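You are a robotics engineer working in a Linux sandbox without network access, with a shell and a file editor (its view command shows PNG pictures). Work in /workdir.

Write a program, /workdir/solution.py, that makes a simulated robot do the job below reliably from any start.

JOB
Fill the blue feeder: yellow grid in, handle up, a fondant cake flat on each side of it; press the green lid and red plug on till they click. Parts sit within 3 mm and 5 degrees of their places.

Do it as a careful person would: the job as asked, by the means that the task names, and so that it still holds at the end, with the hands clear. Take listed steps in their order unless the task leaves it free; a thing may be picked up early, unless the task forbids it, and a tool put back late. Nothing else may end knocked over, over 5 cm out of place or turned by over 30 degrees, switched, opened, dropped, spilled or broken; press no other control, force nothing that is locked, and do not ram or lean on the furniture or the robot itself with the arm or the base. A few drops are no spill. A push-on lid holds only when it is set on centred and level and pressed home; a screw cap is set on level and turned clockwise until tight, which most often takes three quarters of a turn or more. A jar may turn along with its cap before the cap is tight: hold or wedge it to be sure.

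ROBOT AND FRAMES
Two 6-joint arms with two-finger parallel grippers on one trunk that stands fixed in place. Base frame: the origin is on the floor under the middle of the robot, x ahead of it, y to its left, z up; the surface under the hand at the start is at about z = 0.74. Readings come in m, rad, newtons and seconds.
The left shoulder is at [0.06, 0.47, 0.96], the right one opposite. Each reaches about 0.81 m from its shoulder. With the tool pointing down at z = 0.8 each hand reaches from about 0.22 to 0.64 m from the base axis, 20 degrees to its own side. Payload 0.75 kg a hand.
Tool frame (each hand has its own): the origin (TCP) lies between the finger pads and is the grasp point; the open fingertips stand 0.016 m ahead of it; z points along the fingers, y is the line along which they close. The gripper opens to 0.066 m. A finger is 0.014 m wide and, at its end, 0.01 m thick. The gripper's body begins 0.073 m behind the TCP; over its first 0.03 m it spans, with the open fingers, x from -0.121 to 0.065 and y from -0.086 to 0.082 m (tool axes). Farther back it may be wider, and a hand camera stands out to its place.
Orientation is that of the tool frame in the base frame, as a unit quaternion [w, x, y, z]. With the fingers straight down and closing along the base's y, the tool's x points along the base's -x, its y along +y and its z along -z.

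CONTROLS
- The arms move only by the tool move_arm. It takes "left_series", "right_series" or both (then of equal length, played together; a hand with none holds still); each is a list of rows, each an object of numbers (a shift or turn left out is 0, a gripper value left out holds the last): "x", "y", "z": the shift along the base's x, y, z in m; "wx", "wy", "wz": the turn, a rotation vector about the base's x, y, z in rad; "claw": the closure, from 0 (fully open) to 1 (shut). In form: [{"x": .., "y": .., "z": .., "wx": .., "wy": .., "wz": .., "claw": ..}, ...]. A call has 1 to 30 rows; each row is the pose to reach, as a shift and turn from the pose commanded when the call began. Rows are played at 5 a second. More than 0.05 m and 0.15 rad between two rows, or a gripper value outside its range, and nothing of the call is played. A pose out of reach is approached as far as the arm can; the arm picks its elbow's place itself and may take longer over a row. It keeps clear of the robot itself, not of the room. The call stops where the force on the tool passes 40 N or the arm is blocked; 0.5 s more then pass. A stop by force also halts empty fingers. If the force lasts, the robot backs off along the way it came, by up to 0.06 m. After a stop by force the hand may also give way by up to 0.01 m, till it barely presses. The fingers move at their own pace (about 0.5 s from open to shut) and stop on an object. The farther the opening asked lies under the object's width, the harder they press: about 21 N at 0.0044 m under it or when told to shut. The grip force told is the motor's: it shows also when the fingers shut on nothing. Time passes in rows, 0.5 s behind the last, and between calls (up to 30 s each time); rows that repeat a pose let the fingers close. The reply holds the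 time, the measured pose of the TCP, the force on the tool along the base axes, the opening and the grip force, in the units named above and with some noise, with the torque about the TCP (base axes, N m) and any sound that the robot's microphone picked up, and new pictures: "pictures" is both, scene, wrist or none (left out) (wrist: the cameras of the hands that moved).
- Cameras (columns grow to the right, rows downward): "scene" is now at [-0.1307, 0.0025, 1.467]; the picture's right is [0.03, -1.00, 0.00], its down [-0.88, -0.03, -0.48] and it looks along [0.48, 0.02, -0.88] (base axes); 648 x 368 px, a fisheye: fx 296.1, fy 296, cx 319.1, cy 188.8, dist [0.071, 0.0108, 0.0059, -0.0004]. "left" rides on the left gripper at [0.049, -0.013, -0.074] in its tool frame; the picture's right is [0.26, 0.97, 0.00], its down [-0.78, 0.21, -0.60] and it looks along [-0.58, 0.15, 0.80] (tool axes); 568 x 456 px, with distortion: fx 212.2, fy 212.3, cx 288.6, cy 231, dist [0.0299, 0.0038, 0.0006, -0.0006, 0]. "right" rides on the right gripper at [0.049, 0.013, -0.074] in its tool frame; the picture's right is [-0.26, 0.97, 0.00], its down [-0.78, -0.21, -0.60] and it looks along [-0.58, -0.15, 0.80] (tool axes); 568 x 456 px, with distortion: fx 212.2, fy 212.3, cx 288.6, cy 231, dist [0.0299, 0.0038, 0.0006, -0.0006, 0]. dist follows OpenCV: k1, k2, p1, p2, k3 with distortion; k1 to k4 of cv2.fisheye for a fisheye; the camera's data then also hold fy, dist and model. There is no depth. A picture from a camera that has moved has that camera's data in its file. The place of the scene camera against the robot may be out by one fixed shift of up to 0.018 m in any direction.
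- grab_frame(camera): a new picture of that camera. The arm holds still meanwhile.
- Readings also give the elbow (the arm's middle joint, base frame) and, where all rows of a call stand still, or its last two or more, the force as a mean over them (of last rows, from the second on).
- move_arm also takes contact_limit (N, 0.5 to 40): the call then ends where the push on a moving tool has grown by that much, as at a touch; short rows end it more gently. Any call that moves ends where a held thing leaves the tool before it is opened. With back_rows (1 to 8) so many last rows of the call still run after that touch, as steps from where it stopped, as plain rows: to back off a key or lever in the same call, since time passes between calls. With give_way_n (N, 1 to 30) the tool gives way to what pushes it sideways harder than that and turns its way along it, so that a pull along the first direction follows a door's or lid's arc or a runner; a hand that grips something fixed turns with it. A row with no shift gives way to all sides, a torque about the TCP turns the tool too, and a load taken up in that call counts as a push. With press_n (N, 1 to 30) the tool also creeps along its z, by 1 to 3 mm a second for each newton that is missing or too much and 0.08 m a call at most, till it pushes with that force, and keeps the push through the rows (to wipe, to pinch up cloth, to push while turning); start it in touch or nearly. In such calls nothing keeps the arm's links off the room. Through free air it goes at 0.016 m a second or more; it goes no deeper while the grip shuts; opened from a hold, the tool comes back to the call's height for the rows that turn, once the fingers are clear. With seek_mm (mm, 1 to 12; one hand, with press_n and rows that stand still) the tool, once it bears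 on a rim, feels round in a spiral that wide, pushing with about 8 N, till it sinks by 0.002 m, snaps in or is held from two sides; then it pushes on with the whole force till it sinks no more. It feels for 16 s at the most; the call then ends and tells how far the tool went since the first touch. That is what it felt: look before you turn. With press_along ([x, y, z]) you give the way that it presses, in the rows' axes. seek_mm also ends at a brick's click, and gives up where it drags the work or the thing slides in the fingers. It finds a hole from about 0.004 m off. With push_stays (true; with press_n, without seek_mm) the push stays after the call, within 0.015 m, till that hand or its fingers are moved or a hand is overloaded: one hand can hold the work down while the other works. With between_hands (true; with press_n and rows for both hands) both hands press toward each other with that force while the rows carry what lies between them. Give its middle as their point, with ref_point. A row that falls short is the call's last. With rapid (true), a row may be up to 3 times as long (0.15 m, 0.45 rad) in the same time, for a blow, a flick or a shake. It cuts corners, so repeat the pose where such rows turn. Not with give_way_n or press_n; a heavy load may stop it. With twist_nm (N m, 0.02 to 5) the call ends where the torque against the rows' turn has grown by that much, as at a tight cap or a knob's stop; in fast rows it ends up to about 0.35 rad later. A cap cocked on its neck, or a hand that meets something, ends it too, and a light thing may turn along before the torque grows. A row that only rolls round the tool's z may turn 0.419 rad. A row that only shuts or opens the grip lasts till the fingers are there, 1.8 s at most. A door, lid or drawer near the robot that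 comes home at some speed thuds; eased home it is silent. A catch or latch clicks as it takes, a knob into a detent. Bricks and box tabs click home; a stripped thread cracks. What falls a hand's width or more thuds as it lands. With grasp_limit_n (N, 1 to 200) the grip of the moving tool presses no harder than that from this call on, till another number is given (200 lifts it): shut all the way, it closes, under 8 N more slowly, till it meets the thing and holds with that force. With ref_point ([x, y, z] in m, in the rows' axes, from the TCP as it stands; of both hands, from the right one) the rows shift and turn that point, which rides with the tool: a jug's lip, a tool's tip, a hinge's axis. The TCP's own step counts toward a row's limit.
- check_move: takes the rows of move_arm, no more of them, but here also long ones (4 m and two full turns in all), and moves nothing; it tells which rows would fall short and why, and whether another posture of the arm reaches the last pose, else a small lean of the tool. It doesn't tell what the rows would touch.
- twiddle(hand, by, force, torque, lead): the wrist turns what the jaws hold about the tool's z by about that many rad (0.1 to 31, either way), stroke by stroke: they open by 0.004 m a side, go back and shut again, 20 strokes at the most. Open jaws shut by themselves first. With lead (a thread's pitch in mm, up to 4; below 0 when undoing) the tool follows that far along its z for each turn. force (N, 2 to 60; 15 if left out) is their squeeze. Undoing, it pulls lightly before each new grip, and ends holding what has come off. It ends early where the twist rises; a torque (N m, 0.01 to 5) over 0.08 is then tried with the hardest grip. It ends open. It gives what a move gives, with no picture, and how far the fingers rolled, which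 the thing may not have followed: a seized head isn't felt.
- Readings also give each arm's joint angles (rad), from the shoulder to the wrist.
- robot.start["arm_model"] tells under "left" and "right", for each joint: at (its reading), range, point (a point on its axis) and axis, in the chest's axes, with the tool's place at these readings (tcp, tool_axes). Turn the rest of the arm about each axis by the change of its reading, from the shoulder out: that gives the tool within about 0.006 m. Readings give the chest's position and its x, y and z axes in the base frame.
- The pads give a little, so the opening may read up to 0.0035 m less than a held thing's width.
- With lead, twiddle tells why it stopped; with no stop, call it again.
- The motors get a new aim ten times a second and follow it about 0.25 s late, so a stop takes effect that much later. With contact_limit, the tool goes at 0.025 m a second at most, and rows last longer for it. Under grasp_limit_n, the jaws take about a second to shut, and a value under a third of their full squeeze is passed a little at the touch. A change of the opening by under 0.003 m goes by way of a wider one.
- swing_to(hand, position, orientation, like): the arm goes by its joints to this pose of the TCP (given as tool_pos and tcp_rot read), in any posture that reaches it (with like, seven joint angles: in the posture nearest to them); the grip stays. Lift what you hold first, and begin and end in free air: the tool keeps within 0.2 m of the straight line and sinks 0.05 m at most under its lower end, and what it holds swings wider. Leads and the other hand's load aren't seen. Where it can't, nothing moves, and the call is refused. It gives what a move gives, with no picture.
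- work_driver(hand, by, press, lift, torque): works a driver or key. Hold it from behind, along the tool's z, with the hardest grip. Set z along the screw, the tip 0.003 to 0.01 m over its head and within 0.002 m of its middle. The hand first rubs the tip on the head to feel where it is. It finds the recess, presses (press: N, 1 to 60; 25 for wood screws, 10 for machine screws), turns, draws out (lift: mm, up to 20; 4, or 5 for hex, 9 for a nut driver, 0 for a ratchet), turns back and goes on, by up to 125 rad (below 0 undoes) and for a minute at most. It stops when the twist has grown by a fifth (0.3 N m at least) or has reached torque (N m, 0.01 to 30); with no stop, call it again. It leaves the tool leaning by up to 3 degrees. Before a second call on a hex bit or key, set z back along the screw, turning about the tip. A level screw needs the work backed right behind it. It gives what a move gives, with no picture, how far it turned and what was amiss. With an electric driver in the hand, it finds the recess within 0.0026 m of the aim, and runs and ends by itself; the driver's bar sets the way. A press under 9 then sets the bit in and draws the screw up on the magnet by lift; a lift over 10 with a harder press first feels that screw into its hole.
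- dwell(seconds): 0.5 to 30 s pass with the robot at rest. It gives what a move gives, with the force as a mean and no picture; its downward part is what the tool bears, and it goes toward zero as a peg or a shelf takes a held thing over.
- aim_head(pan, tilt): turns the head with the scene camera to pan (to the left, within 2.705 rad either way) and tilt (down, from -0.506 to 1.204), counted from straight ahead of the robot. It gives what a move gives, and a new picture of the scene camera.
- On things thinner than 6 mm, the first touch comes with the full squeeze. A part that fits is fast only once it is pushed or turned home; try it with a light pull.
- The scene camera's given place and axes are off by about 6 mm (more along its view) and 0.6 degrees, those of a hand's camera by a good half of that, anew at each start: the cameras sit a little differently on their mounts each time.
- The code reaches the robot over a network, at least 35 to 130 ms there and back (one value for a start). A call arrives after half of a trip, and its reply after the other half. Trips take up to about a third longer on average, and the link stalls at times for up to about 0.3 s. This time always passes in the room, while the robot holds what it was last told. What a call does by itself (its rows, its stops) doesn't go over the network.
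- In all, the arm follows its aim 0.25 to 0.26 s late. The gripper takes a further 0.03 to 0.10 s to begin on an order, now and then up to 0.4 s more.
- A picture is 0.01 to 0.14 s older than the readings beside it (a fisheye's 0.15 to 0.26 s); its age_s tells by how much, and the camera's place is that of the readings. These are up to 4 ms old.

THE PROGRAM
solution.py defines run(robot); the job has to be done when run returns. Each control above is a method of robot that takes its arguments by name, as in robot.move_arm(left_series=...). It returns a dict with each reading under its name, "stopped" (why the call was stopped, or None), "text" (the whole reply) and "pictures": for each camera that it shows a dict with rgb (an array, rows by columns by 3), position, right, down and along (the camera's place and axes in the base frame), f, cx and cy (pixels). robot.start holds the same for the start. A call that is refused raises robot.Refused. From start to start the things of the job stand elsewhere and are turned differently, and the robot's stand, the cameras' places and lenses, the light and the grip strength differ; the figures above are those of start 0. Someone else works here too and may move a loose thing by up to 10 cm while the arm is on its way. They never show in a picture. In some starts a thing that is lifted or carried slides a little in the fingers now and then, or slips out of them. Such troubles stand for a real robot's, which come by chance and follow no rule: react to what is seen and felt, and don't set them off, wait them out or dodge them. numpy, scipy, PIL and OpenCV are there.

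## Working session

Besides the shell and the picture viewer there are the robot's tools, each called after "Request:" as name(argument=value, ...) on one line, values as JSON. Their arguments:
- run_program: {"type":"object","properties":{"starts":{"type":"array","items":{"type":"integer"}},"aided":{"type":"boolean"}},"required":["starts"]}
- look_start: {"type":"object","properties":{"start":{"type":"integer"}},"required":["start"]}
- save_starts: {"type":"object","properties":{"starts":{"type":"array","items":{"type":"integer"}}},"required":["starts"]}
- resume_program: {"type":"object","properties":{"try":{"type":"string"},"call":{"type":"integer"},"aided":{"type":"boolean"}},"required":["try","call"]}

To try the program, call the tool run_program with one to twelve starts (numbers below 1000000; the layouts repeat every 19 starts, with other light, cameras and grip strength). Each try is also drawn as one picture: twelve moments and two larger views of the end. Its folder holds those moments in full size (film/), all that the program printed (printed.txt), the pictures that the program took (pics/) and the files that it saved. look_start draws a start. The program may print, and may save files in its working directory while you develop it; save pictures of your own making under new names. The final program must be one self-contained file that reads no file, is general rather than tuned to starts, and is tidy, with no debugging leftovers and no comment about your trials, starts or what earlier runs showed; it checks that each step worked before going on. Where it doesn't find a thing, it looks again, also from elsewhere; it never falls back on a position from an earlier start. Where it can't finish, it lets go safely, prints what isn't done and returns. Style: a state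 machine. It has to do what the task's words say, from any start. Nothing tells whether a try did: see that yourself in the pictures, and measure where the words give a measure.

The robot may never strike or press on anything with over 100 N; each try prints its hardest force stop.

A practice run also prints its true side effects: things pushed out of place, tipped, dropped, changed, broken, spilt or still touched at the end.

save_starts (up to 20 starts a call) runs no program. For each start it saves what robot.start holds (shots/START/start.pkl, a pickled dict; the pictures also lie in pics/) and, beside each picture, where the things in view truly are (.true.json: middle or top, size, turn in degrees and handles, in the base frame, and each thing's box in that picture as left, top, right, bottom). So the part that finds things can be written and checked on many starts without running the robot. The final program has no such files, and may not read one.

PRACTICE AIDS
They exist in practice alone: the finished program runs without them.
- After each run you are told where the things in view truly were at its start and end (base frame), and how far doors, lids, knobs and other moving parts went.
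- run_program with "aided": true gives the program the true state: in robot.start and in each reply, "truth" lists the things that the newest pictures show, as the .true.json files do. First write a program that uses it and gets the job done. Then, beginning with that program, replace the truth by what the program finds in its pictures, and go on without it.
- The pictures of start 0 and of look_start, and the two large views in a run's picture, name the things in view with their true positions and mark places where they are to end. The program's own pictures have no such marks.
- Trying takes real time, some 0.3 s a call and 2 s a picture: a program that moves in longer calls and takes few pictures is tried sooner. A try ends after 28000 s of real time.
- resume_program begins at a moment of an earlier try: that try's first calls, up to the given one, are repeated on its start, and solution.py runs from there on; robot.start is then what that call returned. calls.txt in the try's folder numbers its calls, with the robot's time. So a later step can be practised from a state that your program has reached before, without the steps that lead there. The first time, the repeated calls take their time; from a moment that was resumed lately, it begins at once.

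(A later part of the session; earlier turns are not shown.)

```bash
cd /workdir && cat dev/p1_geom.py dev/p2_shapes.py dev/p2b_parts.py dev/p5_arm.py
```

```text
import collections
import itertools
import re

import cv2
import numpy as np
from scipy.spatial.transform import Rotation

MM = 0.001
DEG = np.pi / 180
TABLE = 0.74
UP = np.array([0.0, 0.0, 1.0])


# ------------------------------------------------------------------ poses

def turn(vector):
    return cv2.Rodrigues(np.asarray(vector, float))[0]


def turn_vector(matrix):
    return Rotation.from_matrix(matrix).as_rotvec()


def pose(position=(0, 0, 0), rotation=np.eye(3)):
    result = np.eye(4)
    result[:3, :3], result[:3, 3] = rotation, position
    return result


def flat_pose(x, y, z, yaw=0.0):
    return pose((x, y, z), turn(UP * yaw))


def inverse(p):
    return pose(-p[:3, :3].T @ p[:3, 3], p[:3, :3].T)


def apply(p, points):
    return np.asarray(points) @ p[:3, :3].T + p[:3, 3]


def nudged(p, step):
    """The pose shifted by step[:3] and turned about its own origin by step[3:]."""
    return pose(p[:3, 3] + step[:3], turn(step[3:]) @ p[:3, :3])


def difference(a, b):
    """The step that nudges b onto a."""
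    return np.r_[a[:3, 3] - b[:3, 3], turn_vector(a[:3, :3] @ b[:3, :3].T)]


def yaw_of(p):
    return np.arctan2(p[1, 0], p[0, 0])


def lean_of(p):
    return np.arccos(np.clip(p[2, 2], -1, 1))


def wrapped(angle, period=2 * np.pi):
    return (angle + period / 2) % period - period / 2


def unit(vectors):
    return vectors / np.maximum(np.linalg.norm(vectors, axis=-1, keepdims=True), 1e-12)


def orthonormal(matrix):
    u, _, v = np.linalg.svd(matrix)
    return u @ v


def angle_about(axis, a, b):
    """The turn about axis that takes a toward b."""
    return np.arctan2(np.linalg.det([axis, a, b]), a @ b - (a @ axis) * (b @ axis))


def raised(place, height):
    return pose(place[:3, 3] + UP * height, place[:3, :3])


def sideways(offset):
    """How far an offset (shift and turn) takes the edges of a part sideways."""
    return np.linalg.norm([*offset[:2], 0.05 * offset[5]])


def misfit(place, goal, tolerance):
    """How far a pose is off a goal along the goal's length, across it and in turn, in tolerances (mm, mm, degrees)."""
    miss = difference(place, goal)
    along, across, _ = turn(-UP * yaw_of(goal)) @ miss[:3]
    return np.linalg.norm(np.array([along / MM, across / MM, miss[5] / DEG]) / tolerance)


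def leaning(offset):
    return np.hypot(*offset[3:5])


def variances(shift, angle):
    """A pose's covariance from spreads in mm and degrees, each one number or three."""
    return np.diag(np.r_[np.broadcast_to(shift, 3) * MM, np.broadcast_to(angle, 3) * DEG] ** 2)


# ------------------------------------------------------------------ shapes

class Shape:
    """A part as boxes and upright drums, with sample points along its edges.

    Its origin is the middle of its underside. Lengths are given in mm.
    """

    SPACING = 3.0

    def __init__(self, colour, extent=(0, 0, 0)):
        self.colour = colour
        self.half_length, self.half_width, self.height = np.array(extent) * MM
        self.boxes, self.drums, self.samples = [], [], []

    def _add(self, points, tangent, normal_a, normal_b, rounding, mark):
        columns = [np.broadcast_to(c, points.shape) for c in (points * MM, tangent, normal_a, normal_b)]
        extras = np.broadcast_to([rounding * MM, mark * MM], (len(points), 2))
        self.samples.append(np.hstack(columns + [extras]))

    def _line(self, start, end, normal_a, normal_b, rounding=0.0, mark=0, spacing=SPACING):
        length = np.linalg.norm(end - start)
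        if length > 6:
            steps = np.linspace(2.5, length - 2.5, max(2, int(length / spacing)))
            tangent = (end - start) / length
            self._add(start + steps[:, None] * tangent, tangent, normal_a, normal_b, rounding, mark)

    def _circle(self, radius, z, outward, upward, rounding=0.0, mark=0):
        angles = np.linspace(0, 2 * np.pi, 60, endpoint=False)
        radial = np.c_[np.cos(angles), np.sin(angles), 0 * angles]
        self._add(radial * radius + UP * z, np.cross(UP, radial), radial * outward, UP * upward, rounding, mark)

    def box(self, xs, ys, zs, rounding=0.0):
        bounds, axes = np.array([xs, ys, zs], float), np.eye(3)
        self.boxes.append(bounds.T * MM)
        for along, i, j in itertools.product(range(3), (0, 1), (0, 1)):
            a, b = (along + 1) % 3, (along + 2) % 3
            corner = axes[a] * bounds[a, i] + axes[b] * bounds[b, j]
            ends = [corner + axes[along] * value for value in bounds[along]]
            self._line(*ends, axes[a] * (2 * i - 1), axes[b] * (2 * j - 1), rounding)
        return self

    def drum(self, radius, zs, rounding=(0.0, 0.0)):
        self.drums.append(np.array([radius, *zs]) * MM)
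        self._circle(radius, zs[0], 1, -1, rounding[0])
        self._circle(radius, zs[1], 1, 1, rounding[1])
        return self

    def slot(self, xs, ys, z):
        """The outline of an opening in a level face."""
        corners = np.array([[xs[0], ys[0], z], [xs[1], ys[0], z], [xs[1], ys[1], z], [xs[0], ys[1], z]], float)
        gap = min(np.ptp(xs), np.ptp(ys))
        for start, end in zip(corners, np.roll(corners, -1, 0)):
            self._line(start, end, np.cross(UP, unit(end - start)), UP, mark=gap, spacing=7.0)
        return self

    def bore(self, radius, z):
        self._circle(radius, z, -1, 1, mark=radius)
        return self

    def open_topped(self, wall):
        """Marks the inner edges of the rim with the wall's thickness, taken negative."""
        for rows in self.samples:
            inward = ((rows[:, 6:8] + rows[:, 9:11]) * rows[:, :2]).sum(1) < 0
            rows[inward & np.isclose(rows[:, 2], self.height), 13] = -wall * MM
        return self

    def edges(self, eye):
        """Edge samples, with the outlines of the drums as seen from eye."""
        rows = list(self.samples)
        reach, bearing = np.hypot(*eye[:2]), np.arctan2(eye[1], eye[0])
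        for radius, low, high in self.drums:
            for side in (-1, 1) if reach > radius * 1.1 else ():
                angle = bearing + side * np.arccos(radius / reach)
                radial = np.array([np.cos(angle), np.sin(angle), 0])
                rows.append([np.r_[radial * radius + UP * z, UP, radial, radial, 0, 0]
                             for z in np.linspace(low + 2 * MM, high - 2 * MM, 7)])
        return np.vstack(rows)

    def hit(self, eye, rays):
        """How far each ray goes till it meets the shape, and which face it meets."""
        depth, face = np.full(len(rays), np.inf), np.zeros(len(rays), int)
        rays = np.where(np.abs(rays) < 1e-9, 1e-9, rays)

        def keep(near, far, faces):
            nearer = (near <= far) & (near > 0) & (near < depth)
            depth[nearer], face[nearer] = near[nearer], faces[nearer]

        for low, high in self.boxes:
            a, b = (low - eye) / rays, (high - eye) / rays
            near = np.minimum(a, b)
            keep(near.max(1), np.maximum(a, b).min(1), near.argmax(1))
        for radius, low, high in self.drums:
            square, half = (rays[:, :2] ** 2).sum(1), rays[:, :2] @ eye[:2]
            root = half ** 2 - square * (eye[:2] @ eye[:2] - radius ** 2)
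            spread = np.sqrt(np.maximum(root, 0))
            a, b = (low - eye[2]) / rays[:, 2], (high - eye[2]) / rays[:, 2]
            side, cap = (-half - spread) / square, np.minimum(a, b)
            far = np.where(root > 0, np.minimum((spread - half) / square, np.maximum(a, b)), -np.inf)
            keep(np.maximum(side, cap), far, np.where(cap > side, 2, 3))
        return depth, face


def span(half):
    return -half, half


def feeder_shape():
    shape = Shape('blue', (58, 66, 54)).box(span(55.5), span(63.5), (0, 4))
    for side in (-1, 1):
        shape.box(sorted((side * 55.5, side * 58)), span(66), (0, 54))
        shape.box(span(58), sorted((side * 63.5, side * 66)), (0, 54))
        shape.slot(span(40), sorted((side * 17.5, side * 43.5)), 4)
    return shape.open_topped(2.5)


def grid_shape():
    shape = Shape('yellow', (54, 62, 45)).box(span(54), span(62), (0, 2.7)).box(span(40), span(2), (1, 45), 1.5)
    for side, row, column in itertools.product((-1, 1), range(6), (-34, 0, 34)):
        y = side * (10.3 + 8 * row)
        shape.slot((column - 14.5, column + 14.5), (y - 2.2, y + 2.2), 2.7)
    return shape


FEEDER, GRID, LID, PLUG = 'feeder', 'grid', 'lid', 'plug'
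CAKES = ('first cake', 'second cake')
CAKE_SHAPE = Shape('cream', (50, 21, 38)).box(span(50), span(21), (0.5, 37.7), 2.5)
CAKE_IN_SHADE = Shape('pale', (50, 21, 38)).box(span(49.4), span(20.35), (0, 38.5))  # as it shows inside the feeder
SHAPES = {
    FEEDER: feeder_shape(),
    LID: Shape('green', (61.5, 69.5, 28)).box(span(61.5), span(69.5), (0, 10.5)).drum(18.5, (10.5, 28), (0, 1.5))
    .bore(10.3, 28),
    GRID: grid_shape(),
    CAKES[0]: CAKE_SHAPE,
    CAKES[1]: CAKE_SHAPE,
    PLUG: Shape('red', (15, 15, 23)).drum(15, (8, 23), (1, 2)).drum(9, (0, 8)),
}


# ------------------------------------------------------------------ arms

SIDES = ('left', 'right')
PAD = pose((3.6 * MM, 0, 9.5 * MM))  # the hand's frame, between the pads 6 mm behind the fingertips, in the tool's
FINGERTIPS = np.array([(-7, 0, 6), (7, 0, 6)]) * MM  # the corners of a fingertip, in the hand's frame
PLAY = np.array([3.0, 16.0, 9.0, 4.0, 6.0, 4.0]) * 1e-3  # how far friction lets each joint trail its command
STIFFNESS = np.array([225.0, 165.0, 285.0, 60.0, 150.0, 15.0])  # N m a rad
BACKLASH = np.array([1.0, 1.5, 2.0, 4.0, 5.0, 4.0]) * 1e-3  # how far each joint may be from its reading after a move
DRIFT = np.array([1.5, 2.5, 3.0, 4.0, 4.0, 4.0]) * 1e-3  # how far that may change over a rad of travel
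OPEN = 0.066


def other(side):
    return SIDES[side == 'left']


def nominal_mount(side):
    sign = 1 if side == 'left' else -1
    axes = np.c_[[0.26 * sign, 0.97, 0], [-0.78, 0.21 * sign, -0.6], [-0.58, 0.15 * sign, 0.8]]
    return inverse(PAD) @ pose((0.049, -0.013 * sign, -0.074), orthonormal(axes))


def calibrate_mount(view, side, opening):
    """The hand camera's pose in the hand's frame, from the outlines of the open fingers. None if they don't show."""
    points, tangents, outward = [], [], []
    for sign in (-1, 1):
        inner = opening / MM / 2 + 0.35
        lines = (((5, inner + 1.7, 5.7), (0.266, 0.253, -1), np.linspace(3, 24, 12), (1, 1, 0)),
                 ((0, inner, 5.7), (1, 0, 0), np.linspace(-2.4, 2.4, 6), (0, -1, 1)),
                 ((-5, inner, 5.7), (-0.266, 0.057, -1), np.linspace(3, 36, 12), (-1, -1, 0)))
        for start, direction, steps, out in lines:
            for step in steps:
                points.append((start + step * np.array(direction)) * [1, sign, 1] * MM)
                tangents.append(np.array(direction) * [1, sign, 1])
                outward.append(np.array(out) * [1, sign, 1])
    points, tangents, outward = map(np.array, (points, tangents, outward))
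    place = prior = inverse(nominal_mount(side))
    for reach in (26, 24, 16, 8, 4, 2):
        pixels = view.project(apply(place, points))
        normals = unit(view.project(apply(place, points + tangents * 1e-4)) - pixels)[:, ::-1] * [1, -1]
        normals *= np.sign((normals * (view.project(apply(place, points + outward * 1e-4)) - pixels)).sum(1))[:, None]
        offsets, weights, _ = find_edges(view, 'black', pixels, normals, np.full(len(points), OUTLINE), reach)
        place, _, _, misses = fit_pose(view, place, prior, variances(6, 0.3), points,
                                       pixels + normals * offsets[:, None], normals, weights * 3, reach)
    return inverse(place) if ((weights > 0.5) & (np.abs(misses) < 0.7)).sum() > 0.8 * len(points) else None


class Arm:
    """One arm's kinematics and its latest readings."""

    JOINTS = [0, 1, 3, 4, 5, 6]

    def __init__(self, side, start):
        model = start['arm_model'][side]
        chest = pose(start['chest position'], orthonormal(np.array(start['chest axes']).T))
        self.side = side
        self.rest = np.array(model['at'])[self.JOINTS]
        self.limits = np.array(model['range'])[self.JOINTS]
        self.points = apply(chest, model['point'])[self.JOINTS]
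        self.axes = unit(np.array(model['axis'])[self.JOINTS] @ chest[:3, :3].T)
        self.tool = chest @ pose(model['tcp'], orthonormal(np.array(model['tool_axes']).T))
        self.shoulder = self.points[1]
        self.play = np.zeros(6)  # how far the command is ahead of the readings
        self.ways = np.zeros(6)  # which way each joint was last driven
        self.read(start)

    def read(self, reply):
        """Takes the joints from the tool's pose, which is read more finely than they are."""
        w, *xyz = reply[f'{self.side}_tcp_rot']
        fine = self.solve(pose(reply[f'{self.side}_tool_pos'], Rotation.from_quat([*xyz, w]).as_matrix()))
        coarse = np.array(reply[f'{self.side}_joint angles'])[self.JOINTS]
        self.joints = fine if fine is not None and np.abs(fine - coarse).max() < 0.03 else coarse
        self.opening = reply[f'{self.side}_width']

    def forward(self, joints):
        rotation, shift = np.eye(3), np.zeros(3)
        for axis, point, change in zip(self.axes, self.points, joints - self.rest):
            step = turn(axis * change)
            shift, rotation = shift + rotation @ (point - step @ point), rotation @ step
        return pose(shift, rotation) @ self.tool

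    def slopes(self, place):
        """How a pose that rides on the hand shifts and turns with each joint, one column a joint."""
        mount = inverse(self.forward(self.joints)) @ place
        return np.array([difference(self.forward(self.joints + step) @ mount, place) / 1e-5
                         for step in np.eye(6) * 1e-5]).T

    def elbow(self, joints):
        waist, lift = self.axes[:2] * (joints - self.rest)[:2, None]
        return self.shoulder + turn(waist) @ turn(lift) @ (self.points[2] - self.shoulder)

    def wrist(self, tool):
        return apply(tool @ inverse(self.tool), self.points[4])

    def solve(self, tool):
        """The joints for a pose of the tool, elbow up and wrist bent down; None beyond the arm's length."""
        waist, lift, bend, twist, pitch, roll = self.axes
        upper, fore = self.points[2] - self.shoulder, self.points[4] - self.points[2]
        goal = self.wrist(tool) - self.shoulder
        cosine = (goal @ goal - upper @ upper - fore @ fore) / (2 * np.linalg.norm(upper) * np.linalg.norm(fore))
        if abs(cosine) > 0.995:
            return None
        change = np.zeros(6)
        change[0] = angle_about(waist, upper + fore, goal)
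        change[2] = np.arccos(cosine) - angle_about(bend, upper, fore)
        change[1] = angle_about(lift, upper + turn(bend * change[2]) @ fore, turn(-waist * change[0]) @ goal)
        arm = turn(waist * change[0]) @ turn(lift * change[1]) @ turn(bend * change[2])
        remaining = arm.T @ tool[:3, :3] @ self.tool[:3, :3].T
        change[4] = np.arccos(np.clip(twist @ remaining @ roll, -1, 1)) - angle_about(pitch, twist, roll)
        change[3] = angle_about(twist, turn(pitch * change[4]) @ roll, remaining @ roll)
        remaining = turn(-pitch * change[4]) @ turn(-twist * change[3]) @ remaining
        change[5] = angle_about(roll, pitch, remaining @ pitch)
        return wrapped(self.rest + change)
```

```bash
cd /workdir && cat dev/p7_plan.py dev/p8_rig.py
```

```text
# ------------------------------------------------------------------ planning

Step = collections.namedtuple('Step', 'part host seats round grip_height grip_width entry drop tolerance')
CAKE_SEATS = [flat_pose(0, side * 31.5 * MM, 6.7 * MM) for side in (-1, 1)]
STEPS = (
    Step(GRID, FEEDER, [flat_pose(0, 0, 4 * MM)], False, 32 * MM, 4 * MM, 50 * MM, 0, (0.7, 0.7, 0.8)),
    *(Step(cake, FEEDER, CAKE_SEATS, False, 35 * MM, 42 * MM, 47.3 * MM, 22 * MM, (1.1, 0.7, 1.5)) for cake in CAKES),
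    Step(LID, FEEDER, [flat_pose(0, 0, 46 * MM)], False, 21 * MM, 37 * MM, 8 * MM, 0, (0.8, 0.8, 0.8)),
    Step(PLUG, LID, [flat_pose(0, 0, 20 * MM)], True, 20 * MM, 30 * MM, 8 * MM, 0, (0.65, 0.65, 5.0)),
)
RIGHTING = STEPS[-1]._replace(grip_height=12 * MM)  # a plug that has fallen over is turned and set on the table
Plan = collections.namedtuple('Plan', 'cost side pick grip seat')  # the part lines up with the pads from pick to grip
NO_PLAN = Plan(np.inf, None, None, None, None)
PLATFORM_EDGE, PLATFORM_TOP = 0.185, 0.835
BACK_OF_BENCH, BACK_HEIGHT = 0.68, 1.0
CLUTTER_HEIGHT = 0.022
FOLDED = np.array([-0.2, 1.8])  # the shoulder and the elbow of an arm that is drawn in
TILTS = (0, 10, -10, *range(15, 70, 5), *range(-20, -70, -10))  # of a hand against the part that it grips
SKEWS = (0, 6, -6, 12, -12)  # the same, sideways, for a part at the edge of the arm's reach


def hand_rotation(heading, tilt):
    """Fingers down, leaning by tilt toward the heading, with the camera behind them."""
    return turn(UP * heading) @ turn([0, -tilt, 0]) @ np.diag([-1.0, 1.0, -1.0])


def tilt_cost(degrees):
    """Leaning backward brings the long side of the gripper down, so that is the last resort."""
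    return (degrees / 14) ** 2 + 40 * (degrees < -27)


def hand_balls(opening):
    """Balls (x, y, z, radius) that enclose a hand from a little behind its fingertips, in its frame."""
    half = opening / MM / 2
    chains = [((0, side * (half + 7), -20, 10), (0, side * (half + 14), -65, 18), 3) for side in (-1, 1)] + [
        ((-4, -68, -102, 20), (-4, 68, -102, 20), 5), ((42, 0, -100, 21), (-55, 0, -120, 25), 2),
        ((-98, 0, -115, 30), (-4, 0, -140, 42), 2), ((-4, 0, -175, 40), (-4, 0, -210, 40), 2)]
    return np.vstack([np.linspace(*chain) for chain in chains]) * MM


def finger_points(opening):
    """Points on the ends of the open fingers, in the hand's frame."""
    half = opening / MM / 2
    return np.array([(x, side * (half + y), z) for side in (-1, 1) for x in (-7, 0, 7)
                     for y, z in ((0, 6), (2, 6), (4, 6), (6, 6), (8, 6), (10, 6), (12, -2), (14, -10))]) * MM


def moved_balls(place, balls):
    return np.c_[apply(place, balls[:, :3]), balls[:, 3]]


def gap_between(balls, others):
    return (np.linalg.norm(balls[:, None, :3] - others[:, :3], axis=2) - balls[:, 3:] - others[:, 3]).min()


class Planner:
    """Chooses grips, viewpoints and paths from what is believed of the scene."""

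    def __init__(self, belief):
        self.belief, self.arms = belief, belief.arms

    def strain(self, side, joints):
        """How awkward a posture is; infinite if the arm can't work in it."""
        if joints is None:
            return np.inf
        arm = self.arms[side]
        stretch = np.linalg.norm(arm.wrist(arm.forward(joints)) - arm.shoulder)
        margin = min((joints - arm.limits[:, 0]).min(), (arm.limits[:, 1] - joints).min())
        if stretch > 0.598 or joints[4] < 0.22 or margin < 0.05:
            return np.inf
        excess = np.array([(stretch - 0.55) / 0.02, (stretch - 0.58) / 0.003,
                           (0.6 - joints[4]) / 0.15, (0.3 - margin) / 0.1])
        return (np.maximum(excess, 0) ** 2).sum() + 0.3 * joints[3] ** 2

    def balls(self, side, joints, opening=OPEN):
        """Balls round a hand, its forearm and what it holds."""
        arm, hand = self.arms[side], self.belief.hand_at(side, joints)
        forearm = np.linspace(arm.wrist(arm.forward(joints)), arm.elbow(joints), 6)[1:]
        groups = [moved_balls(hand, hand_balls(opening)), np.c_[forearm, np.full(5, 0.042)]]
        for name in self.belief.held_by(side):
            shape = SHAPES[name]
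            base = [(x * shape.half_length, y * shape.half_width, 0, 0) for x in (-1, 0, 1) for y in (-1, 0, 1)]
            groups.append(moved_balls(hand @ self.belief.values[name], np.array(base)))
        return np.vstack(groups)

    def obstacles(self, without=()):
        """The parts that no hand holds, as (base frame to box frame, half sizes)."""
        return [(inverse(self.belief.place(name) @ pose(UP * SHAPES[name].height / 2)),
                 np.array([SHAPES[name].half_length, SHAPES[name].half_width, SHAPES[name].height / 2]))
                for name in self.belief.known() if self.belief.parents[name] not in SIDES and name not in without]

    @staticmethod
    def gap(balls, obstacles, floor=TABLE):
        """The least distance from the balls to the obstacles, the table and the robot's own platform."""
        centres = balls[:, :3]
        gaps = [centres[:, 2] - floor, np.maximum(centres[:, 0] - PLATFORM_EDGE, centres[:, 2] - PLATFORM_TOP)]
        for to_box, half in obstacles:
            beyond = np.abs(apply(to_box, centres)) - half
            gaps.append(np.linalg.norm(np.maximum(beyond, 0), axis=1) + np.minimum(beyond.max(1), 0))
        return (np.min(gaps, axis=0) - balls[:, 3]).min()

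    @staticmethod
    def overhang(balls):
        """How far the balls reach to the back of the bench, where tall things may stand."""
        return max(0.0, np.minimum(balls[:, 0] - BACK_OF_BENCH, BACK_HEIGHT - balls[:, 2]).max() + 0.03)

    def effort(self, side, hand, opening, obstacles, rise):
        """The cost of working with the hand at that pose and of coming down to it from above."""
        cost = max(self.strain(side, self.belief.joints_for(side, raised(hand, up))) for up in (0, rise))
        cost += tilt_cost(-np.arcsin(hand[2, 0]) / DEG) / 2
        if np.isfinite(cost):
            balls = moved_balls(hand, hand_balls(opening))
            gap = self.gap(balls[[1, 2, *range(4, len(balls))]], obstacles)
            cost += (max(0, 0.02 - gap) / 0.005) ** 2 + (self.overhang(balls) / 0.02) ** 2 if gap > 0 else np.inf
        return cost

    def pick_cost(self, step, side, pick, obstacles):
        hand = self.belief.place(step.part) @ pick
        if hand[2, 2] > -0.4 or abs(hand[2, 1]) > 0.55:
            return np.inf
        cost = (hand[2, 1] / 0.2) ** 2 + (pick[2, 1] / 0.05) ** 2
        cost += self.effort(side, hand, step.grip_width + 0.016, obstacles, 0.06)
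        if np.isfinite(cost):
            tips = apply(hand, finger_points(step.grip_width + 0.012))
            cost += np.inf if (self.belief.heights(tips, step.part) > tips[:, 2]).any() else 0
        return cost

    def seat_cost(self, step, side, grip, seat, obstacles):
        hand = raised(self.belief.place(step.host) @ seat @ grip, step.drop)
        return self.effort(side, hand, step.grip_width, obstacles, step.entry + 0.03 - step.drop)

    def cost(self, step, plan):
        obstacles = self.obstacles([step.part])
        return (self.pick_cost(step, plan.side, plan.pick, obstacles)
                + self.seat_cost(step, plan.side, plan.grip, plan.seat, obstacles))

    def best_turn(self, step, side, grip, seat, obstacles):
        """Of the seat's equivalent turns, the easiest with this grip. Returns its cost and the turned seat."""
        seats = [seat @ flat_pose(0, 0, 0, yaw * DEG) for yaw in range(0, 360, 20 if step.round else 180)]
        return min(((self.seat_cost(step, side, grip, seat, obstacles), seat) for seat in seats),
                   key=lambda option: option[0])

    def plan(self, step, seat):
        """The easiest way to take a part to a seat with one grip; its side is None if there is none."""
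        obstacles = self.obstacles([step.part])
        ways = [(heading, 0) for heading in range(0, 360, 15)] if step.part in (LID, PLUG) else \
            list(itertools.product((0, 180), SKEWS))
        best = NO_PLAN
        for tilt, side in itertools.product(TILTS, SIDES):
            grips = [pose(UP * step.grip_height, hand_rotation(heading * DEG, tilt * DEG)) for heading, _ in ways]
            picks = [nudged(grip, np.eye(6)[3] * skew * DEG) for grip, (_, skew) in zip(grips, ways)]
            costs = [self.pick_cost(step, side, pick, obstacles) for pick in picks if tilt_cost(tilt) < best.cost]
            for index in np.argsort(costs)[:1 if step.round else None]:
                if costs[index] < best.cost:
                    cost, turned = self.best_turn(step, side, grips[index], seat, obstacles)
                    if costs[index] + cost < best.cost:
                        best = Plan(costs[index] + cost, side, picks[index], grips[index], turned)
        return best

    def righting(self, spots):
        """The easiest way to set the plug, which has fallen over, down at one of the spots and nearer to upright."""
        obstacles, best = self.obstacles([PLUG]), NO_PLAN
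        steepest = min(lean_of(self.belief.place(PLUG)) - 30 * DEG, 113 * DEG)
        grips = [pose(UP * RIGHTING.grip_height, hand_rotation(heading * DEG, tilt * DEG))
                 for heading in range(0, 360, 15) for tilt in range(-180, 180, 5)]
        for side in SIDES:
            picks = [(self.pick_cost(RIGHTING, side, grip, obstacles), grip) for grip in grips]
            picks = [(cost, grip) for cost, grip in picks if cost < best.cost]
            for tilt in range(-35, 55, 5) if picks else ():
                hands = [pose((*spot[:2, 3], TABLE + 15 * MM), hand_rotation(heading * DEG, tilt * DEG))
                         for spot in spots for heading in range(0, 360, 30)]
                efforts = [self.effort(side, hand, RIGHTING.grip_width, obstacles, 0.04) for hand in hands]
                for cost, grip in picks:
                    rest = hands[np.argmin(efforts)] @ inverse(grip)
                    cost += min(efforts) + lean_of(rest) / (2 * DEG)
                    if lean_of(rest) < steepest and cost < best.cost:
                        seat = inverse(self.belief.place(RIGHTING.host)) @ self.belief.let_down(PLUG, rest)
                        best = Plan(cost, side, grip, grip, seat)
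        return best

    def viewpoint(self, side, target, others):
        """Joints from which that hand's camera sees round the target, clear of the other arm's balls; or None."""
        centre, obstacles, options = target[:3, 3], self.obstacles(), []
        rim = apply(target, [(x, y, 0) for x in (-0.058, 0, 0.058) for y in (-0.066, 0, 0.066)])
        for distance, elevation, heading in itertools.product((0.22, 0.26, 0.3, 0.35), (32, 42, 52), range(0, 360, 15)):
            elevation, heading = elevation * DEG, heading * DEG
            eye = centre - distance * turn(UP * heading) @ [np.cos(elevation), 0, -np.sin(elevation)]
            rotation = hand_rotation(heading, 76 * DEG - elevation)
            joints = self.belief.joints_for(side, pose(eye - rotation @ self.belief.mounts[side][:3, 3], rotation))
            cost = 0.3 * self.strain(side, joints)
            if np.isfinite(cost):
                balls = self.balls(side, joints)
                room = min(gap_between(balls, others), self.gap(balls, obstacles, TABLE + CLUTTER_HEIGHT))
                if room > 0.035 and not self.overhang(balls):
                    lines = np.linspace(eye, rim, 20)[:-2, :, None]
                    hidden = (np.linalg.norm(lines - others[:, :3], axis=3) < others[:, 3]).any((0, 2)).mean()
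                    cost += (distance / 0.12) ** 2 + 8 * hidden + (max(0, 0.06 - room) / 0.015) ** 2
                    cost += np.cos(2 * (heading - yaw_of(target))) ** 2 + abs(elevation / DEG - 42) / 15
                    options.append((cost + (np.abs(joints - self.arms[side].joints).max() > 0.15), joints))
        return min(options, key=lambda option: option[0])[1] if options else None

    def lifted(self, side, path):
        """The path, lifted at the shoulder wherever it would come near something on the bench."""
        obstacles, shoulder, lifts = self.obstacles(), np.eye(6)[1], np.zeros(len(path))
        for index, joints in enumerate(path):
            while lifts[index] < 0.7:
                balls = self.balls(side, joints - shoulder * lifts[index])
                if self.gap(balls, obstacles, TABLE + CLUTTER_HEIGHT) > 0.022 and self.overhang(balls) < 0.015:
                    break
                lifts[index] += 0.015
        apart = np.abs(np.subtract.outer(np.arange(len(path)), np.arange(len(path))))
        lifts = (lifts - 0.025 * np.maximum(apart - 1, 0)).max(1)
        return [*(path - np.outer(lifts, shoulder)), path[-1]]

    def route(self, side, goal):
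        """A path in joints to the goal, swung outward or drawn in if the other arm is in the way; or None."""
        start, partner = self.arms[side].joints, self.balls(other(side), self.arms[other(side)].joints)

        def room(joints):
            return gap_between(self.balls(side, joints), partner)

        def detour(joints, kind):
            if kind == 3:
                return np.r_[joints[0], (joints[1:3] + FOLDED) / 2, joints[3:]]
            return joints - np.eye(6)[0] * np.clip(joints[0] + 0.3, 0, 0.35 * kind)

        if room(goal) < 0.025:
            return None
        needed = min(0.04, room(start) - 0.004, room(goal) - 0.004)
        for leave, arrive in sorted(itertools.product(range(4), repeat=2), key=sum):
            corners = [start, detour(start, leave), detour(goal, arrive), goal]
            legs = [np.linspace(a, b, int(np.ceil(np.abs(b - a).max() / 0.06)), endpoint=False)
                    for a, b in zip(corners, corners[1:])]
            path = self.lifted(side, np.vstack([*legs, goal]))
            if min(map(room, path)) > needed:
                return path
        return None

# ------------------------------------------------------------------ moving and looking

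class Trouble(Exception):
    """Something that makes the present try at a step pointless."""


class Rig:
    """Moves the arms by their joints, making up for friction, and keeps the belief up to date."""

    ROW = np.array([0.025, 0.09])  # the longest shift and turn of a row

    def __init__(self, robot):
        self.robot = robot
        self.arms = {side: Arm(side, robot.start) for side in SIDES}
        self.belief = Belief(self.arms)
        self.planner = Planner(self.belief)
        self.whites, self.views, self.calibrated, self.stirred = {}, {}, set(), set()
        self.clicks = 0  # how many parts were heard to click home and not to pop loose again
        self._take(robot.start)
        self.belief.set_scene_camera(self.views['scene'].read_pose)
        self.calibrate()

    def _take(self, reply):
        for side, arm in self.arms.items():
            before = arm.joints
            arm.read(reply)
            self.belief.doubt_arm(side, DRIFT * np.sqrt(np.abs(arm.joints - before).max()))
        self.views = {camera: View(picture, self.whites.get(camera))
                      for camera, picture in (reply.get('pictures') or {}).items()}
        self.whites.update({camera: view.white for camera, view in self.views.items()})
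        heard = ' '.join(re.findall('heard:(.*)', reply['text']))
        self.clicks += len(re.findall('snap|click', heard)) - heard.count('pop')
        return reply

    def calibrate(self):
        """Finds where the hand cameras sit, if that isn't known yet and the newest pictures show it."""
        for side in set(SIDES) & set(self.views) - self.calibrated:
            mount = calibrate_mount(self.views[side], side, self.arms[side].opening)
            trace('mount', side, mount is not None)  #dev
            if mount is not None:
                self.belief.set_mount(side, mount)
                self.calibrated.add(side)

    def aim_head(self, pan, tilt):
        self._take(self.robot.aim_head(pan=pan, tilt=tilt))
        self.belief.set_scene_camera(self.views['scene'].read_pose)
        return {'scene': self.views['scene']}

    # -- moving

    def _command(self, side, aims, slack=0.045):
        """Commands these joints, one row each."""
        arm = self.arms[side]
        origin = arm.forward(arm.joints + arm.play)
        self.stirred.add(side)
        for first in range(0, len(aims), 30):
            tools = [arm.forward(aim) for aim in aims[first:first + 30]]
            rows = [dict(zip(('x', 'y', 'z', 'wx', 'wy', 'wz'), map(float, difference(tool, origin))))
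                    for tool in tools]
            reply = self._take(self.robot.move_arm(**{side + '_series': rows}))
            stopped = reply['stopped'] or ('out of reach' in reply['text'] and f'the {side} arm is at a limit')
            origin = tools[-1]
            arm.play = aims[first:first + 30][-1] - arm.joints
            if stopped or np.linalg.norm(origin[:3, 3] - arm.forward(arm.joints)[:3, 3]) > slack:
                arm.play, arm.ways = arm.play * (not stopped), np.zeros(6)
                raise Trouble(stopped or f'the {side} arm fell short')

    def follow(self, side, path, pace=1.0):
        """Takes the arm through these readings of its joints, to within a few millimetres."""
        arm = self.arms[side]
        joints, play, aims = arm.joints, arm.play, []
        for goal in path:
            change = goal - joints
            lead = np.where(np.abs(change) > 1e-3, np.sign(change) * PLAY, play)
            step = difference(arm.forward(goal + lead), arm.forward(joints + play))
            count = np.ceil(max(*np.linalg.norm(step.reshape(2, 3), axis=1) / self.ROW / pace,
                                np.abs(change).max() / 0.12, 1))
            aims += list(np.linspace(joints + play, goal + lead, int(count) + 1)[1:])
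            joints, play = goal, lead
        last = aims[-2] if len(aims) > 1 else arm.joints + arm.play
        self._command(side, aims[:-1] + [0.25 * last + 0.75 * aims[-1], aims[-1]])
        arm.play, arm.ways = play, np.sign(play)

    def joints_for(self, side, hand):
        joints = self.belief.joints_for(side, hand)
        if joints is None:
            raise Trouble(f'a pose is out of reach of the {side} hand')
        return joints

    def glide(self, side, hand):
        """Takes the hand to a pose along a straight line."""
        start = self.belief.place(side)
        step = difference(hand, start)
        parts = np.linspace(0, 1, 2 + int(np.linalg.norm(step[:3]) / 0.02))[1:]
        self.follow(side, [self.joints_for(side, nudged(start, step * part)) for part in parts], 0.5)

    def rise(self, side, height):
        """Lifts the hand: straight up if the arm reaches there, else by the shoulder."""
        above = raised(self.belief.place(side), height)
        if self.belief.joints_for(side, above) is None:
            self.follow(side, [self.arms[side].joints - np.eye(6)[1] * height / 0.6], 0.5)
        else:
            self.glide(side, above)

    def steer(self, side, name, goal, tolerance):
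        """Lowers a hand, or the part that it holds, onto a pose in short steps, till it is there or bears on something.

        The wrist makes up for the way the shoulder and the elbow stick and slip.
        """
        arm, commanded, clicks = self.arms[side], self.belief.place(name)[2, 3], self.clicks
        steps = []  #dev
        for _ in range(30):
            here, hand = self.belief.place(name), self.belief.place(side)
            miss, off = difference(goal, here), misfit(here, goal, tolerance)
            steps.append(f'{off:.1f}/{-miss[2] / MM:.0f}')  #dev
            down = min(-miss[2], 4 * MM) * (-miss[2] > 1.5 * MM and off < 2.5)
            if (not down and off < 1) or commanded < here[2, 3] - 18 * MM or self.clicks > clicks:
                break
            change = self.joints_for(side, raised(hand, -down)) - self.joints_for(side, hand)
            change[3:] += 0.75 * np.linalg.solve(arm.slopes(here)[[0, 1, 5], 3:], miss[[0, 1, 5]])
            ways = np.sign(change) * (np.abs(change) > 1e-3)
            kick, arm.ways = PLAY * np.repeat([0.7, 0.45], 3) * (ways - arm.ways), ways
            self._command(side, [arm.joints + arm.play + change + kick])
            commanded -= down
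        trace('   steer', *steps, show(difference(self.belief.place(name), goal)))  #dev

    def bring(self, side, name, goal, tolerance):
        """Brings a hand, or the part that it holds, to a pose from above."""
        for _ in range(2):
            miss = difference(goal, self.belief.place(name))
            if sideways(miss) > 3 * MM or leaning(miss) > 1.8 * DEG or miss[2] > 2.5 * MM:
                height = np.clip(-miss[2] - 10 * MM, 9 * MM, None)
                self.glide(side, raised(goal, height) @ inverse(self.belief.place(name)) @ self.belief.place(side))
        self.steer(side, name, goal, tolerance)

    def parking(self, side):
        sign = 1 if side == 'left' else -1
        return self.joints_for(side, pose((0.36, 0.55 * sign, 0.98), hand_rotation(-sign * 30 * DEG, 0)))

    def travel(self, side, goal):
        """Goes round the parts and the other arm to a posture; the other arm makes way if it must."""
        path = self.planner.route(side, goal)
        aside = self.planner.route(other(side), self.parking(other(side))) if path is None else None
        if aside is not None:
            self.follow(other(side), aside)
            path = self.planner.route(side, goal)
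        if path is None:
            raise Trouble('the arms are in each other\'s way')
        self.follow(side, path)

    def park(self, side):
        if np.abs(self.parking(side) - self.arms[side].joints).max() > 0.15:
            self.travel(side, self.parking(side))

    def set_opening(self, side, opening):
        if abs(opening - self.arms[side].opening) > 1 * MM:
            self._take(self.robot.move_arm(**{side + '_series': [{'claw': float(np.clip(1 - opening / OPEN, 0, 1))}]}))

    def bear_down(self, side, force):
        """Pushes straight down by commanding the joints as far ahead as that force bends them."""
        arm = self.arms[side]
        bend = -force * arm.slopes(self.belief.place(side))[2] / STIFFNESS
        shares = *np.linspace(0, 1, 9)[1:], 1, 1, 1
        self._command(side, [arm.joints + arm.play + bend * share for share in shares], slack=np.inf)
        trace('   press', force, LOG[-1][2][side + '_contact_force'], LOG[-1][2][side + '_tool_pos'])  #dev

    def ease_off(self, side, lift=0.0):
        """Takes the push off all joints, and then turns the shoulder alone up by lift, which drags nothing along."""
        arm = self.arms[side]
        easing = np.linspace(arm.joints + arm.play, arm.joints, 7)[1:]
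        lifting = [arm.joints - np.eye(6)[1] * angle for angle in np.arange(0, lift, 0.015)]
        self._command(side, [*easing, *lifting], slack=np.inf)
        arm.ways = np.zeros(6)

    # -- looking

    def snap(self, cameras):
        """Takes new pictures with these cameras, the arms at rest."""
        hands = [camera for camera in cameras if camera in SIDES]
        which = 'wrist' if 'scene' not in cameras else 'both' if hands else 'scene'
        rows = {side + '_series': [{'z': 0.0}] for side in hands or SIDES[:1]}
        self._take(self.robot.move_arm(**rows, pictures=which))
        self.belief.loosen('scene', variances(0.1, 0.01))
        for side in SIDES:
            self.belief.doubt_arm(side, BACKLASH * (1 if side in self.stirred else 0.15))
        self.stirred.clear()
        return {camera: self.views[camera] for camera in cameras}

    def look(self, cameras, *names):
        """Brings the parts up to date from new pictures. Returns those that no camera saw."""
        unseen = self.belief.observe(self.snap(cameras), names)
        overlay(self, cameras, names)  #dev
        return unseen
```

Request:
run_program(starts=[65,71,74], aided=true)

```text
start 65: the program ran to its end; ended at 402 s after 238 calls; force stops 0; side effects: none; picture: runs/025_start65/film.png
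truly, at the start (base frame, m): fondant feeder middle [0.515, 0.052, 0.767], turned -95.0 degrees; bee grid middle [0.49, 0.234, 0.762], turned -89.0 degrees; fondant cake middle [0.624, 0.274, 0.759], turned 81.0 degrees; fondant cake middle [0.536, 0.387, 0.759], turned -176.0 degrees; feeder lid middle [0.501, -0.106, 0.754], turned -88.0 degrees; vent plug middle [0.611, -0.113, 0.751], turned 104.0 degrees; kitchen scale tare button middle [0.414, -0.39, 0.759], slid to -0.0 (shut 0.0, open 0.002); kitchen scale middle [0.49, -0.335, 0.749], turned -90.0 degrees
truly, at the end (base frame, m): fondant feeder middle [0.517, 0.052, 0.767], turned -94.0 degrees; feeder lid middle [0.517, 0.052, 0.8], turned -94.0 degrees; vent plug middle [0.517, 0.052, 0.817], turned 90.0 degrees; kitchen scale tare button middle [0.414, -0.39, 0.759], slid to -0.0 (shut 0.0, open 0.002); kitchen scale middle [0.49, -0.335, 0.749], turned -90.0 degrees; wire bow middle [0.698, 0.7, 0.75], turned -90.0 degrees
truly, parts that move: kitchen scale tare button slides from 0 (shut) to 2 (open) mm: -0 at the start, -0 to -0 on the way, -0 at the end; opened carton front flap turns from 0 (shut) to 150 (open) degrees: -0 at the start, -0 to -0 on the way, -0 at the end; opened carton left flap turns from 0 (shut) to 150 (open) degrees: -0 at the start, -0 to -0 on the way, -0 at the end; opened carton right flap turns from 0 (shut) to 150 (open) degrees: -0 at the start, -0 to -0 on the way, -0 at the end
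The feeder is filled and shut.
t 402.4  grid [0.1 0.0 0.6 -0.2 -0.3 0.4] TRUE 0.0 0.0 z767 yaw1 feeder [516, 52, 767];  second cake [0.4 1.3 -0.3 0.0 -0.2 -0.2] TRUE 0.2 0.6 z766 yaw0 feeder [516, 52, 767];  first cake [0.9 -0.7 -0.2 -0.0 0.0 0.0] TRUE -0.2 -0.6 z766 yaw0 feeder [516, 52, 767];  lid [0.8 0.6 1.4 -0.2 0.0 0.5] TRUE 0.0 0.0 z800 yaw0 feeder [516, 51, 767];  plug [0.2 -0.2 0.3 -0.2 0.3 -0.0] TRUE 0.0 0.0 z818 yaw4 feeder [517, 52, 800];  plug [0.2 -0.1 -0.7 -0.2 0.2 -0.0] TRUE 0.0 0.0 z817 yaw4 feeder [517, 52, 800]

start 71: the program ran to its end; ended at 434 s after 231 calls; force stops 0; side effects: none; picture: runs/025_start71/film.png
truly, at the start (base frame, m): fondant feeder middle [0.432, 0.051, 0.767], turned -95.0 degrees; bee grid middle [0.467, 0.206, 0.762], turned 96.0 degrees; fondant cake middle [0.413, 0.383, 0.759], turned 142.0 degrees; fondant cake middle [0.545, 0.383, 0.759], turned 124.0 degrees; feeder lid middle [0.457, -0.096, 0.754], turned -92.0 degrees; vent plug middle [0.369, -0.213, 0.751], turned -159.0 degrees; kitchen scale middle [0.44, -0.335, 0.749], turned -90.0 degrees; marker pen middle [0.63, 0.13, 0.749], turned -82.0 degrees; silicone spatula middle [0.66, 0.36, 0.746], turned -86.0 degrees; kitchen scale tare button middle [0.364, -0.39, 0.759], slid to -0.0 (shut 0.0, open 0.002); top wax paper sheet middle [0.714, -0.193, 0.741]; middle wax paper sheet middle [0.713, -0.195, 0.741]; bottom wax paper sheet middle [0.712, -0.197, 0.74]
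truly, at the end (base frame, m): fondant feeder middle [0.43, 0.051, 0.767], turned -95.0 degrees; feeder lid middle [0.43, 0.051, 0.8], turned -96.0 degrees; vent plug middle [0.43, 0.051, 0.817], turned 64.0 degrees; kitchen scale tare button middle [0.364, -0.39, 0.759], slid to -0.0 (shut 0.0, open 0.002); kitchen scale middle [0.44, -0.335, 0.749], turned -90.0 degrees; wire bow middle [0.648, 0.7, 0.75], turned -90.0 degrees
truly, parts that move: kitchen scale tare button slides from 0 (shut) to 2 (open) mm: -0 at the start, -0 to -0 on the way, -0 at the end; opened carton front flap turns from 0 (shut) to 150 (open) degrees: -0 at the start, -0 to -0 on the way, -0 at the end; opened carton left flap turns from 0 (shut) to 150 (open) degrees: -0 at the start, -0 to -0 on the way, -0 at the end
The feeder is filled and shut.
t 433.8  grid [0.5 -0.3 0.4 -0.0 0.0 -0.0] TRUE 0.0 0.0 z767 yaw0 feeder [430, 51, 767];  first cake [-0.8 -0.7 -0.2 0.0 -0.1 -0.4] TRUE -0.7 -0.4 z766 yaw0 feeder [430, 51, 767];  second cake [0.8 -0.3 -0.2 -0.0 0.0 -0.3] TRUE 0.7 0.4 z766 yaw0 feeder [430, 51, 767];  lid [-0.1 0.0 1.3 -0.2 -0.3 -0.2] TRUE 0.0 0.0 z800 yaw-1 feeder [430, 51, 767];  plug [0.1 -0.2 -1.0 0.0 0.1 0.0] TRUE 0.0 0.0 z817 yaw-19 feeder [430, 51, 800]

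start 74: the program ran to its end; ended at 365 s after 204 calls; force stops 0; side effects: none; picture: runs/025_start74/film.png
truly, at the start (base frame, m): fondant feeder middle [0.383, -0.04, 0.767], turned -85.0 degrees; bee grid middle [0.378, 0.121, 0.762], turned 30.0 degrees; fondant cake middle [0.346, 0.316, 0.759], turned 17.0 degrees; fondant cake middle [0.48, 0.284, 0.759], turned 124.0 degrees; feeder lid middle [0.384, -0.228, 0.754], turned -105.0 degrees; vent plug middle [0.529, -0.085, 0.751], turned 105.0 degrees; kitchen scale middle [0.39, -0.435, 0.749], turned -90.0 degrees; silicone spatula middle [0.61, 0.26, 0.746], turned -86.0 degrees; marker pen middle [0.58, 0.03, 0.749], turned -82.0 degrees; kitchen scale tare button middle [0.314, -0.49, 0.759], slid to -0.0 (shut 0.0, open 0.002); top wax paper sheet middle [0.664, -0.293, 0.741]; middle wax paper sheet middle [0.663, -0.295, 0.741]; bottom wax paper sheet middle [0.662, -0.297, 0.74]
truly, at the end (base frame, m): fondant feeder middle [0.383, -0.038, 0.767], turned -85.0 degrees; feeder lid middle [0.383, -0.038, 0.8], turned -85.0 degrees; vent plug middle [0.383, -0.038, 0.817], turned 41.0 degrees; kitchen scale tare button middle [0.314, -0.49, 0.759], slid to -0.0 (shut 0.0, open 0.002); kitchen scale middle [0.39, -0.435, 0.749], turned -90.0 degrees; wire bow middle [0.598, 0.6, 0.75], turned -90.0 degrees
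truly, parts that move: kitchen scale tare button slides from 0 (shut) to 2 (open) mm: -0 at the start, -0 to -0 on the way, -0 at the end; opened carton front flap turns from 0 (shut) to 150 (open) degrees: -0 at the start, -0 to -0 on the way, -0 at the end; opened carton left flap turns from 0 (shut) to 150 (open) degrees: -0 at the start, -0 to -0 on the way, -0 at the end; opened carton right flap turns from 0 (shut) to 150 (open) degrees: -0 at the start, -0 to -0 on the way, -0 at the end
The feeder is filled and shut.
t 365.4  grid [0.8 0.8 0.6 -0.2 -0.2 0.2] TRUE 0.1 1.0 z767 yaw0 feeder [383, -38, 767];  first cake [1.5 0.1 -0.2 -0.0 -0.1 -0.0] TRUE 1.2 -0.7 z766 yaw0 feeder [383, -38, 767];  second cake [-0.8 -0.2 -0.1 -0.0 -0.0 -0.0] TRUE -1.4 -1.3 z766 yaw0 feeder [383, -38, 767];  lid [0.1 -0.2 -0.1 0.1 0.3 -0.1] TRUE 0.0 0.0 z800 yaw0 feeder [383, -37, 767];  plug [-0.1 -0.2 -1.1 0.1 -0.0 0.0] TRUE 0.0 0.0 z817 yaw-53 feeder [383, -38, 800]
```

```bash
cd /workdir; cat dev/tr.sh; for r in 025_start65 025_start71 025_start74; do echo == $r; grep -n -i "heard\|TROUBLE\|tamp\|mend" runs/$r/trace.txt | cut -c1-200; done; cat dev/hooks.py
```

```text
#!/bin/bash
# brief trace of a run
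grep -E "DROP|TROUBLE|TEXT|FINAL|searched|plan |Traceback|Error|== (mend|set_down|give_up|inspect)" /workdir/runs/$1/trace.txt | cut -c1-${2:-200}
== 025_start65
126:174    TEXT heard: snap
165:221 == tamp plug
168:231    TEXT heard: snap
== 025_start71
136:182    TEXT heard: snap
168:224    TEXT heard: snap
== 025_start74
122:159    TEXT heard: snap
154:196    TEXT heard: snap

# ------------------------------------------------------------------ development hooks
import pickle, traceback, os, json
LOG, LINES, NOTES, JOB, DROPS = [], [], [], [], {}
TN = {'fondant feeder': FEEDER, 'bee grid': GRID, 'feeder lid': LID, 'vent plug': PLUG, 'fondant cake': 'cake'}
def show(d): return '[' + ' '.join('%.1f' % v for v in np.r_[d[:3] / MM, d[3:] / DEG]) + ']'
def trace(*a):
    LINES.append(f'{len(LOG) - 1:3d} ' + ' '.join(map(str, a)))
def frozen(job):
    j = {k: v for k, v in vars(job).items() if k not in ('rig', 'refusal', 'belief', 'planner', 'todo', 'step', 'plan', 'resume', 'state_name')}
    return pickle.dumps(dict(job=j, todo=[s.part for s in job.todo], step=job.step and ('righting' if job.step is RIGHTING else job.step.part), plan=job.plan and tuple(job.plan),
        rig={k: getattr(job.rig, k) for k in ('whites', 'calibrated', 'stirred', 'clicks')},
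        belief={k: v for k, v in vars(job.belief).items() if k not in ('arms', 'last')},
        arms={s: (a.play, a.ways) for s, a in job.rig.arms.items()}))
def thaw(job, data):
    d, by = pickle.loads(data), {**{s.part: s for s in STEPS}, 'righting': RIGHTING}
    vars(job).update(d['job']); vars(job.rig).update(d['rig']); vars(job.belief).update(d['belief'])
    job.todo, job.step, job.plan = [by[p] for p in d['todo']], by.get(d['step']), d['plan'] and Plan(*d['plan'])
    for s, a in job.rig.arms.items(): a.play, a.ways = d['arms'][s]
def checkpoint(job, state):
    JOB[:] = [job]; job.state_name = state.__name__
    LOG[-1][3].setdefault('states', []).append((state.__name__, frozen(job)))
def note(camera, name, s, surprise):
    NOTES.append(name if camera == '?' else f'{camera[0]}{camera[-1]*(camera[-1]==chr(33))}:{name[:4]} ' + (f'{s.support:.2f}/{s.edges}/{surprise:.0f}' if s else '-'))
def overlay(rig, cameras, names):
    trace('   see', '  '.join(NOTES)); NOTES.clear()
    b = rig.belief
    LOG[-1][3].update(bodies={c: [(n, p) for n, (_, p) in zip(*b.bodies(c))] for c in cameras},
                      places={n: b.place(n) for n in [*b.known(), *SIDES]}, names=names,
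                      belief=pickle.dumps((b.values, b.parents, b.mounts, b.cov)), lost=set(b.lost))
def true_pose(job):
    T = LOG[-1][2].get('truth')
    if not T or not job.step: return ''
    p = job.belief.place(job.step.part); c = apply(p, UP * SHAPES[job.step.part].height / 2)
    return 'EST %s tilt %.0f TRUE %s' % (np.round(c * 1e3), np.arccos(min(1, p[2, 2])) / DEG, sorted({(*(round(v * 1e3) for v in t['centre']), t.get('tilt')) for t in T if TN.get(t['name'], '-') in job.step.part}))
def true_offset(job):
    T = LOG[-1][2].get('truth')
    if not T: return ''
    hosts = [t for t in T if TN.get(t['name']) == job.step.host]
    parts = [t for t in T if TN.get(t['name'], '-') in job.step.part]
    if not hosts or not parts: return ''
    h, mine = hosts[0], job.belief.place(job.step.host)
    yaw = yaw_of(mine) + wrapped(h['yaw'] * DEG - yaw_of(mine), np.pi) if job.step.host == FEEDER else yaw_of(mine)
    offs = [turn(-UP * yaw) @ (np.array(p['centre']) - h['centre']) - job.plan.seat[:3, 3] * [1, 1, 0] for p in parts]
    k = int(np.argmin([np.hypot(*o[:2]) for o in offs]))
    return 'TRUE %.1f %.1f z%.0f yaw%.0f feeder %s' % (*offs[k][:2] / MM, parts[k]['centre'][2] * 1e3, wrapped(parts[k]['yaw'] * DEG - yaw, np.pi) / DEG, [round(c * 1e3) for c in h['centre']])
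class Recorder:
    def __init__(s, robot):
        s._r, s.start, s.Refused = robot, robot.start, robot.Refused
        s.rng = np.random.default_rng(int(abs(robot.start['left_contact_force'][0] * 977 + robot.start['right_joint angles'][0] * 1e4)) + CONFIG.get('seed', 0))
    def drop(s, kw):
        """test aid: opens the fingers part of the way through a move"""
        job = JOB[0] if JOB else None
        if not (job and job.holding and CONFIG.get('drops')) or job.step is RIGHTING: return None
        part, key = job.step.part, job.side + '_series'
        if part not in DROPS: DROPS[part] = list(CONFIG['drops'].get(part.split()[-1], []))
        rows = kw.get(key)
        if not DROPS[part] or not rows or 'wx' not in rows[-1]: return None
        when = DROPS[part][0]
        if when == 'any': when = DROPS[part][0] = s.rng.choice(['late', 'late', 'travel', 'over', 'near'])
        if job.state_name != ('carry' if when in ('late', 'travel') else 'align' if when == 'over' else 'lower' + '_cake' * (part in CAKES)): return None
        DROPS[part].pop(0)
        cut = int(len(rows) * s.rng.uniform(*{'late': (0.7, 1.0), 'travel': (0.1, 0.7)}.get(when, (0, 0)))) + 1
        claw = float(1 - (job.step.grip_width + 0.008) / OPEN)
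        rows = [dict(r) for r in rows[:cut]]; rows[-1]['claw'] = claw
        rows += [dict(rows[-1])] * 2
        trace('   DROP', part, when, cut, len(kw[key]))
        s._r.move_arm(**{key: rows[-30:]}); LOG.append(('move_arm', {key: rows}, LOG[-1][2], {}))
        return {key: [{'claw': 1.0}, {'claw': 1.0}]}
    def __getattr__(s, name):
        def call(**kw):
            if LOG[-1][2]['t'] > CONFIG.get('cap', 1500): raise RuntimeError('dev time cap')
            dropped = name == 'move_arm' and s.drop(kw)
            rep = getattr(s._r, name)(**(dropped or kw))
            if dropped: rep = dict(rep, stopped='dropped for the test'); s.resync = True
            LOG.append((name, kw, rep, {}))
            extra = [l for l in rep['text'].split('\n') if not l.startswith(('left', 'right', 'chest', 'head', 't:', 'stops so far'))]
            if extra: trace('   TEXT', ' | '.join(extra)[:300])
            return rep
        return call
def run(robot):
    rec = Recorder(robot)
    try:
        if 'resume' in CONFIG:
            folder, call = CONFIG['resume'][:2]
            old = pickle.load(open(f'/workdir/runs/{folder}/log.pkl', 'rb'))
            LOG.extend([old[0]] + [(n, k, {**r, 'pictures': {}}, {}) for n, k, r, _ in old[1:call]] + [('resume', {}, robot.start, {})])
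            rec.start = old[0][2]
            job = Job(rec)
            for a in job.rig.arms.values(): a.read(robot.start)
            job.resume, data = [st for st in old[call][3]['states'] if st[0] == CONFIG['resume'][2]][0]
            thaw(job, data); del old
            exec(CONFIG.get('patch', ''))
        else:
            LOG.append(('start', {}, robot.start, {}))
            job = Job(rec)
            job.todo = [s for s in STEPS if s.part in CONFIG.get('todo', SHAPES)]
        job.run()
    except Exception:
        trace(traceback.format_exc()); print(traceback.format_exc()[-600:])
    finally:
        open('trace.txt', 'w').write('\n'.join(LINES) + '\n')
        pickle.dump(LOG, open('log.pkl', 'wb'))
        print('t', LOG[-1][2]['t'], '; '.join(l.split('FINAL offset')[1] for l in LINES if 'FINAL' in l))
```

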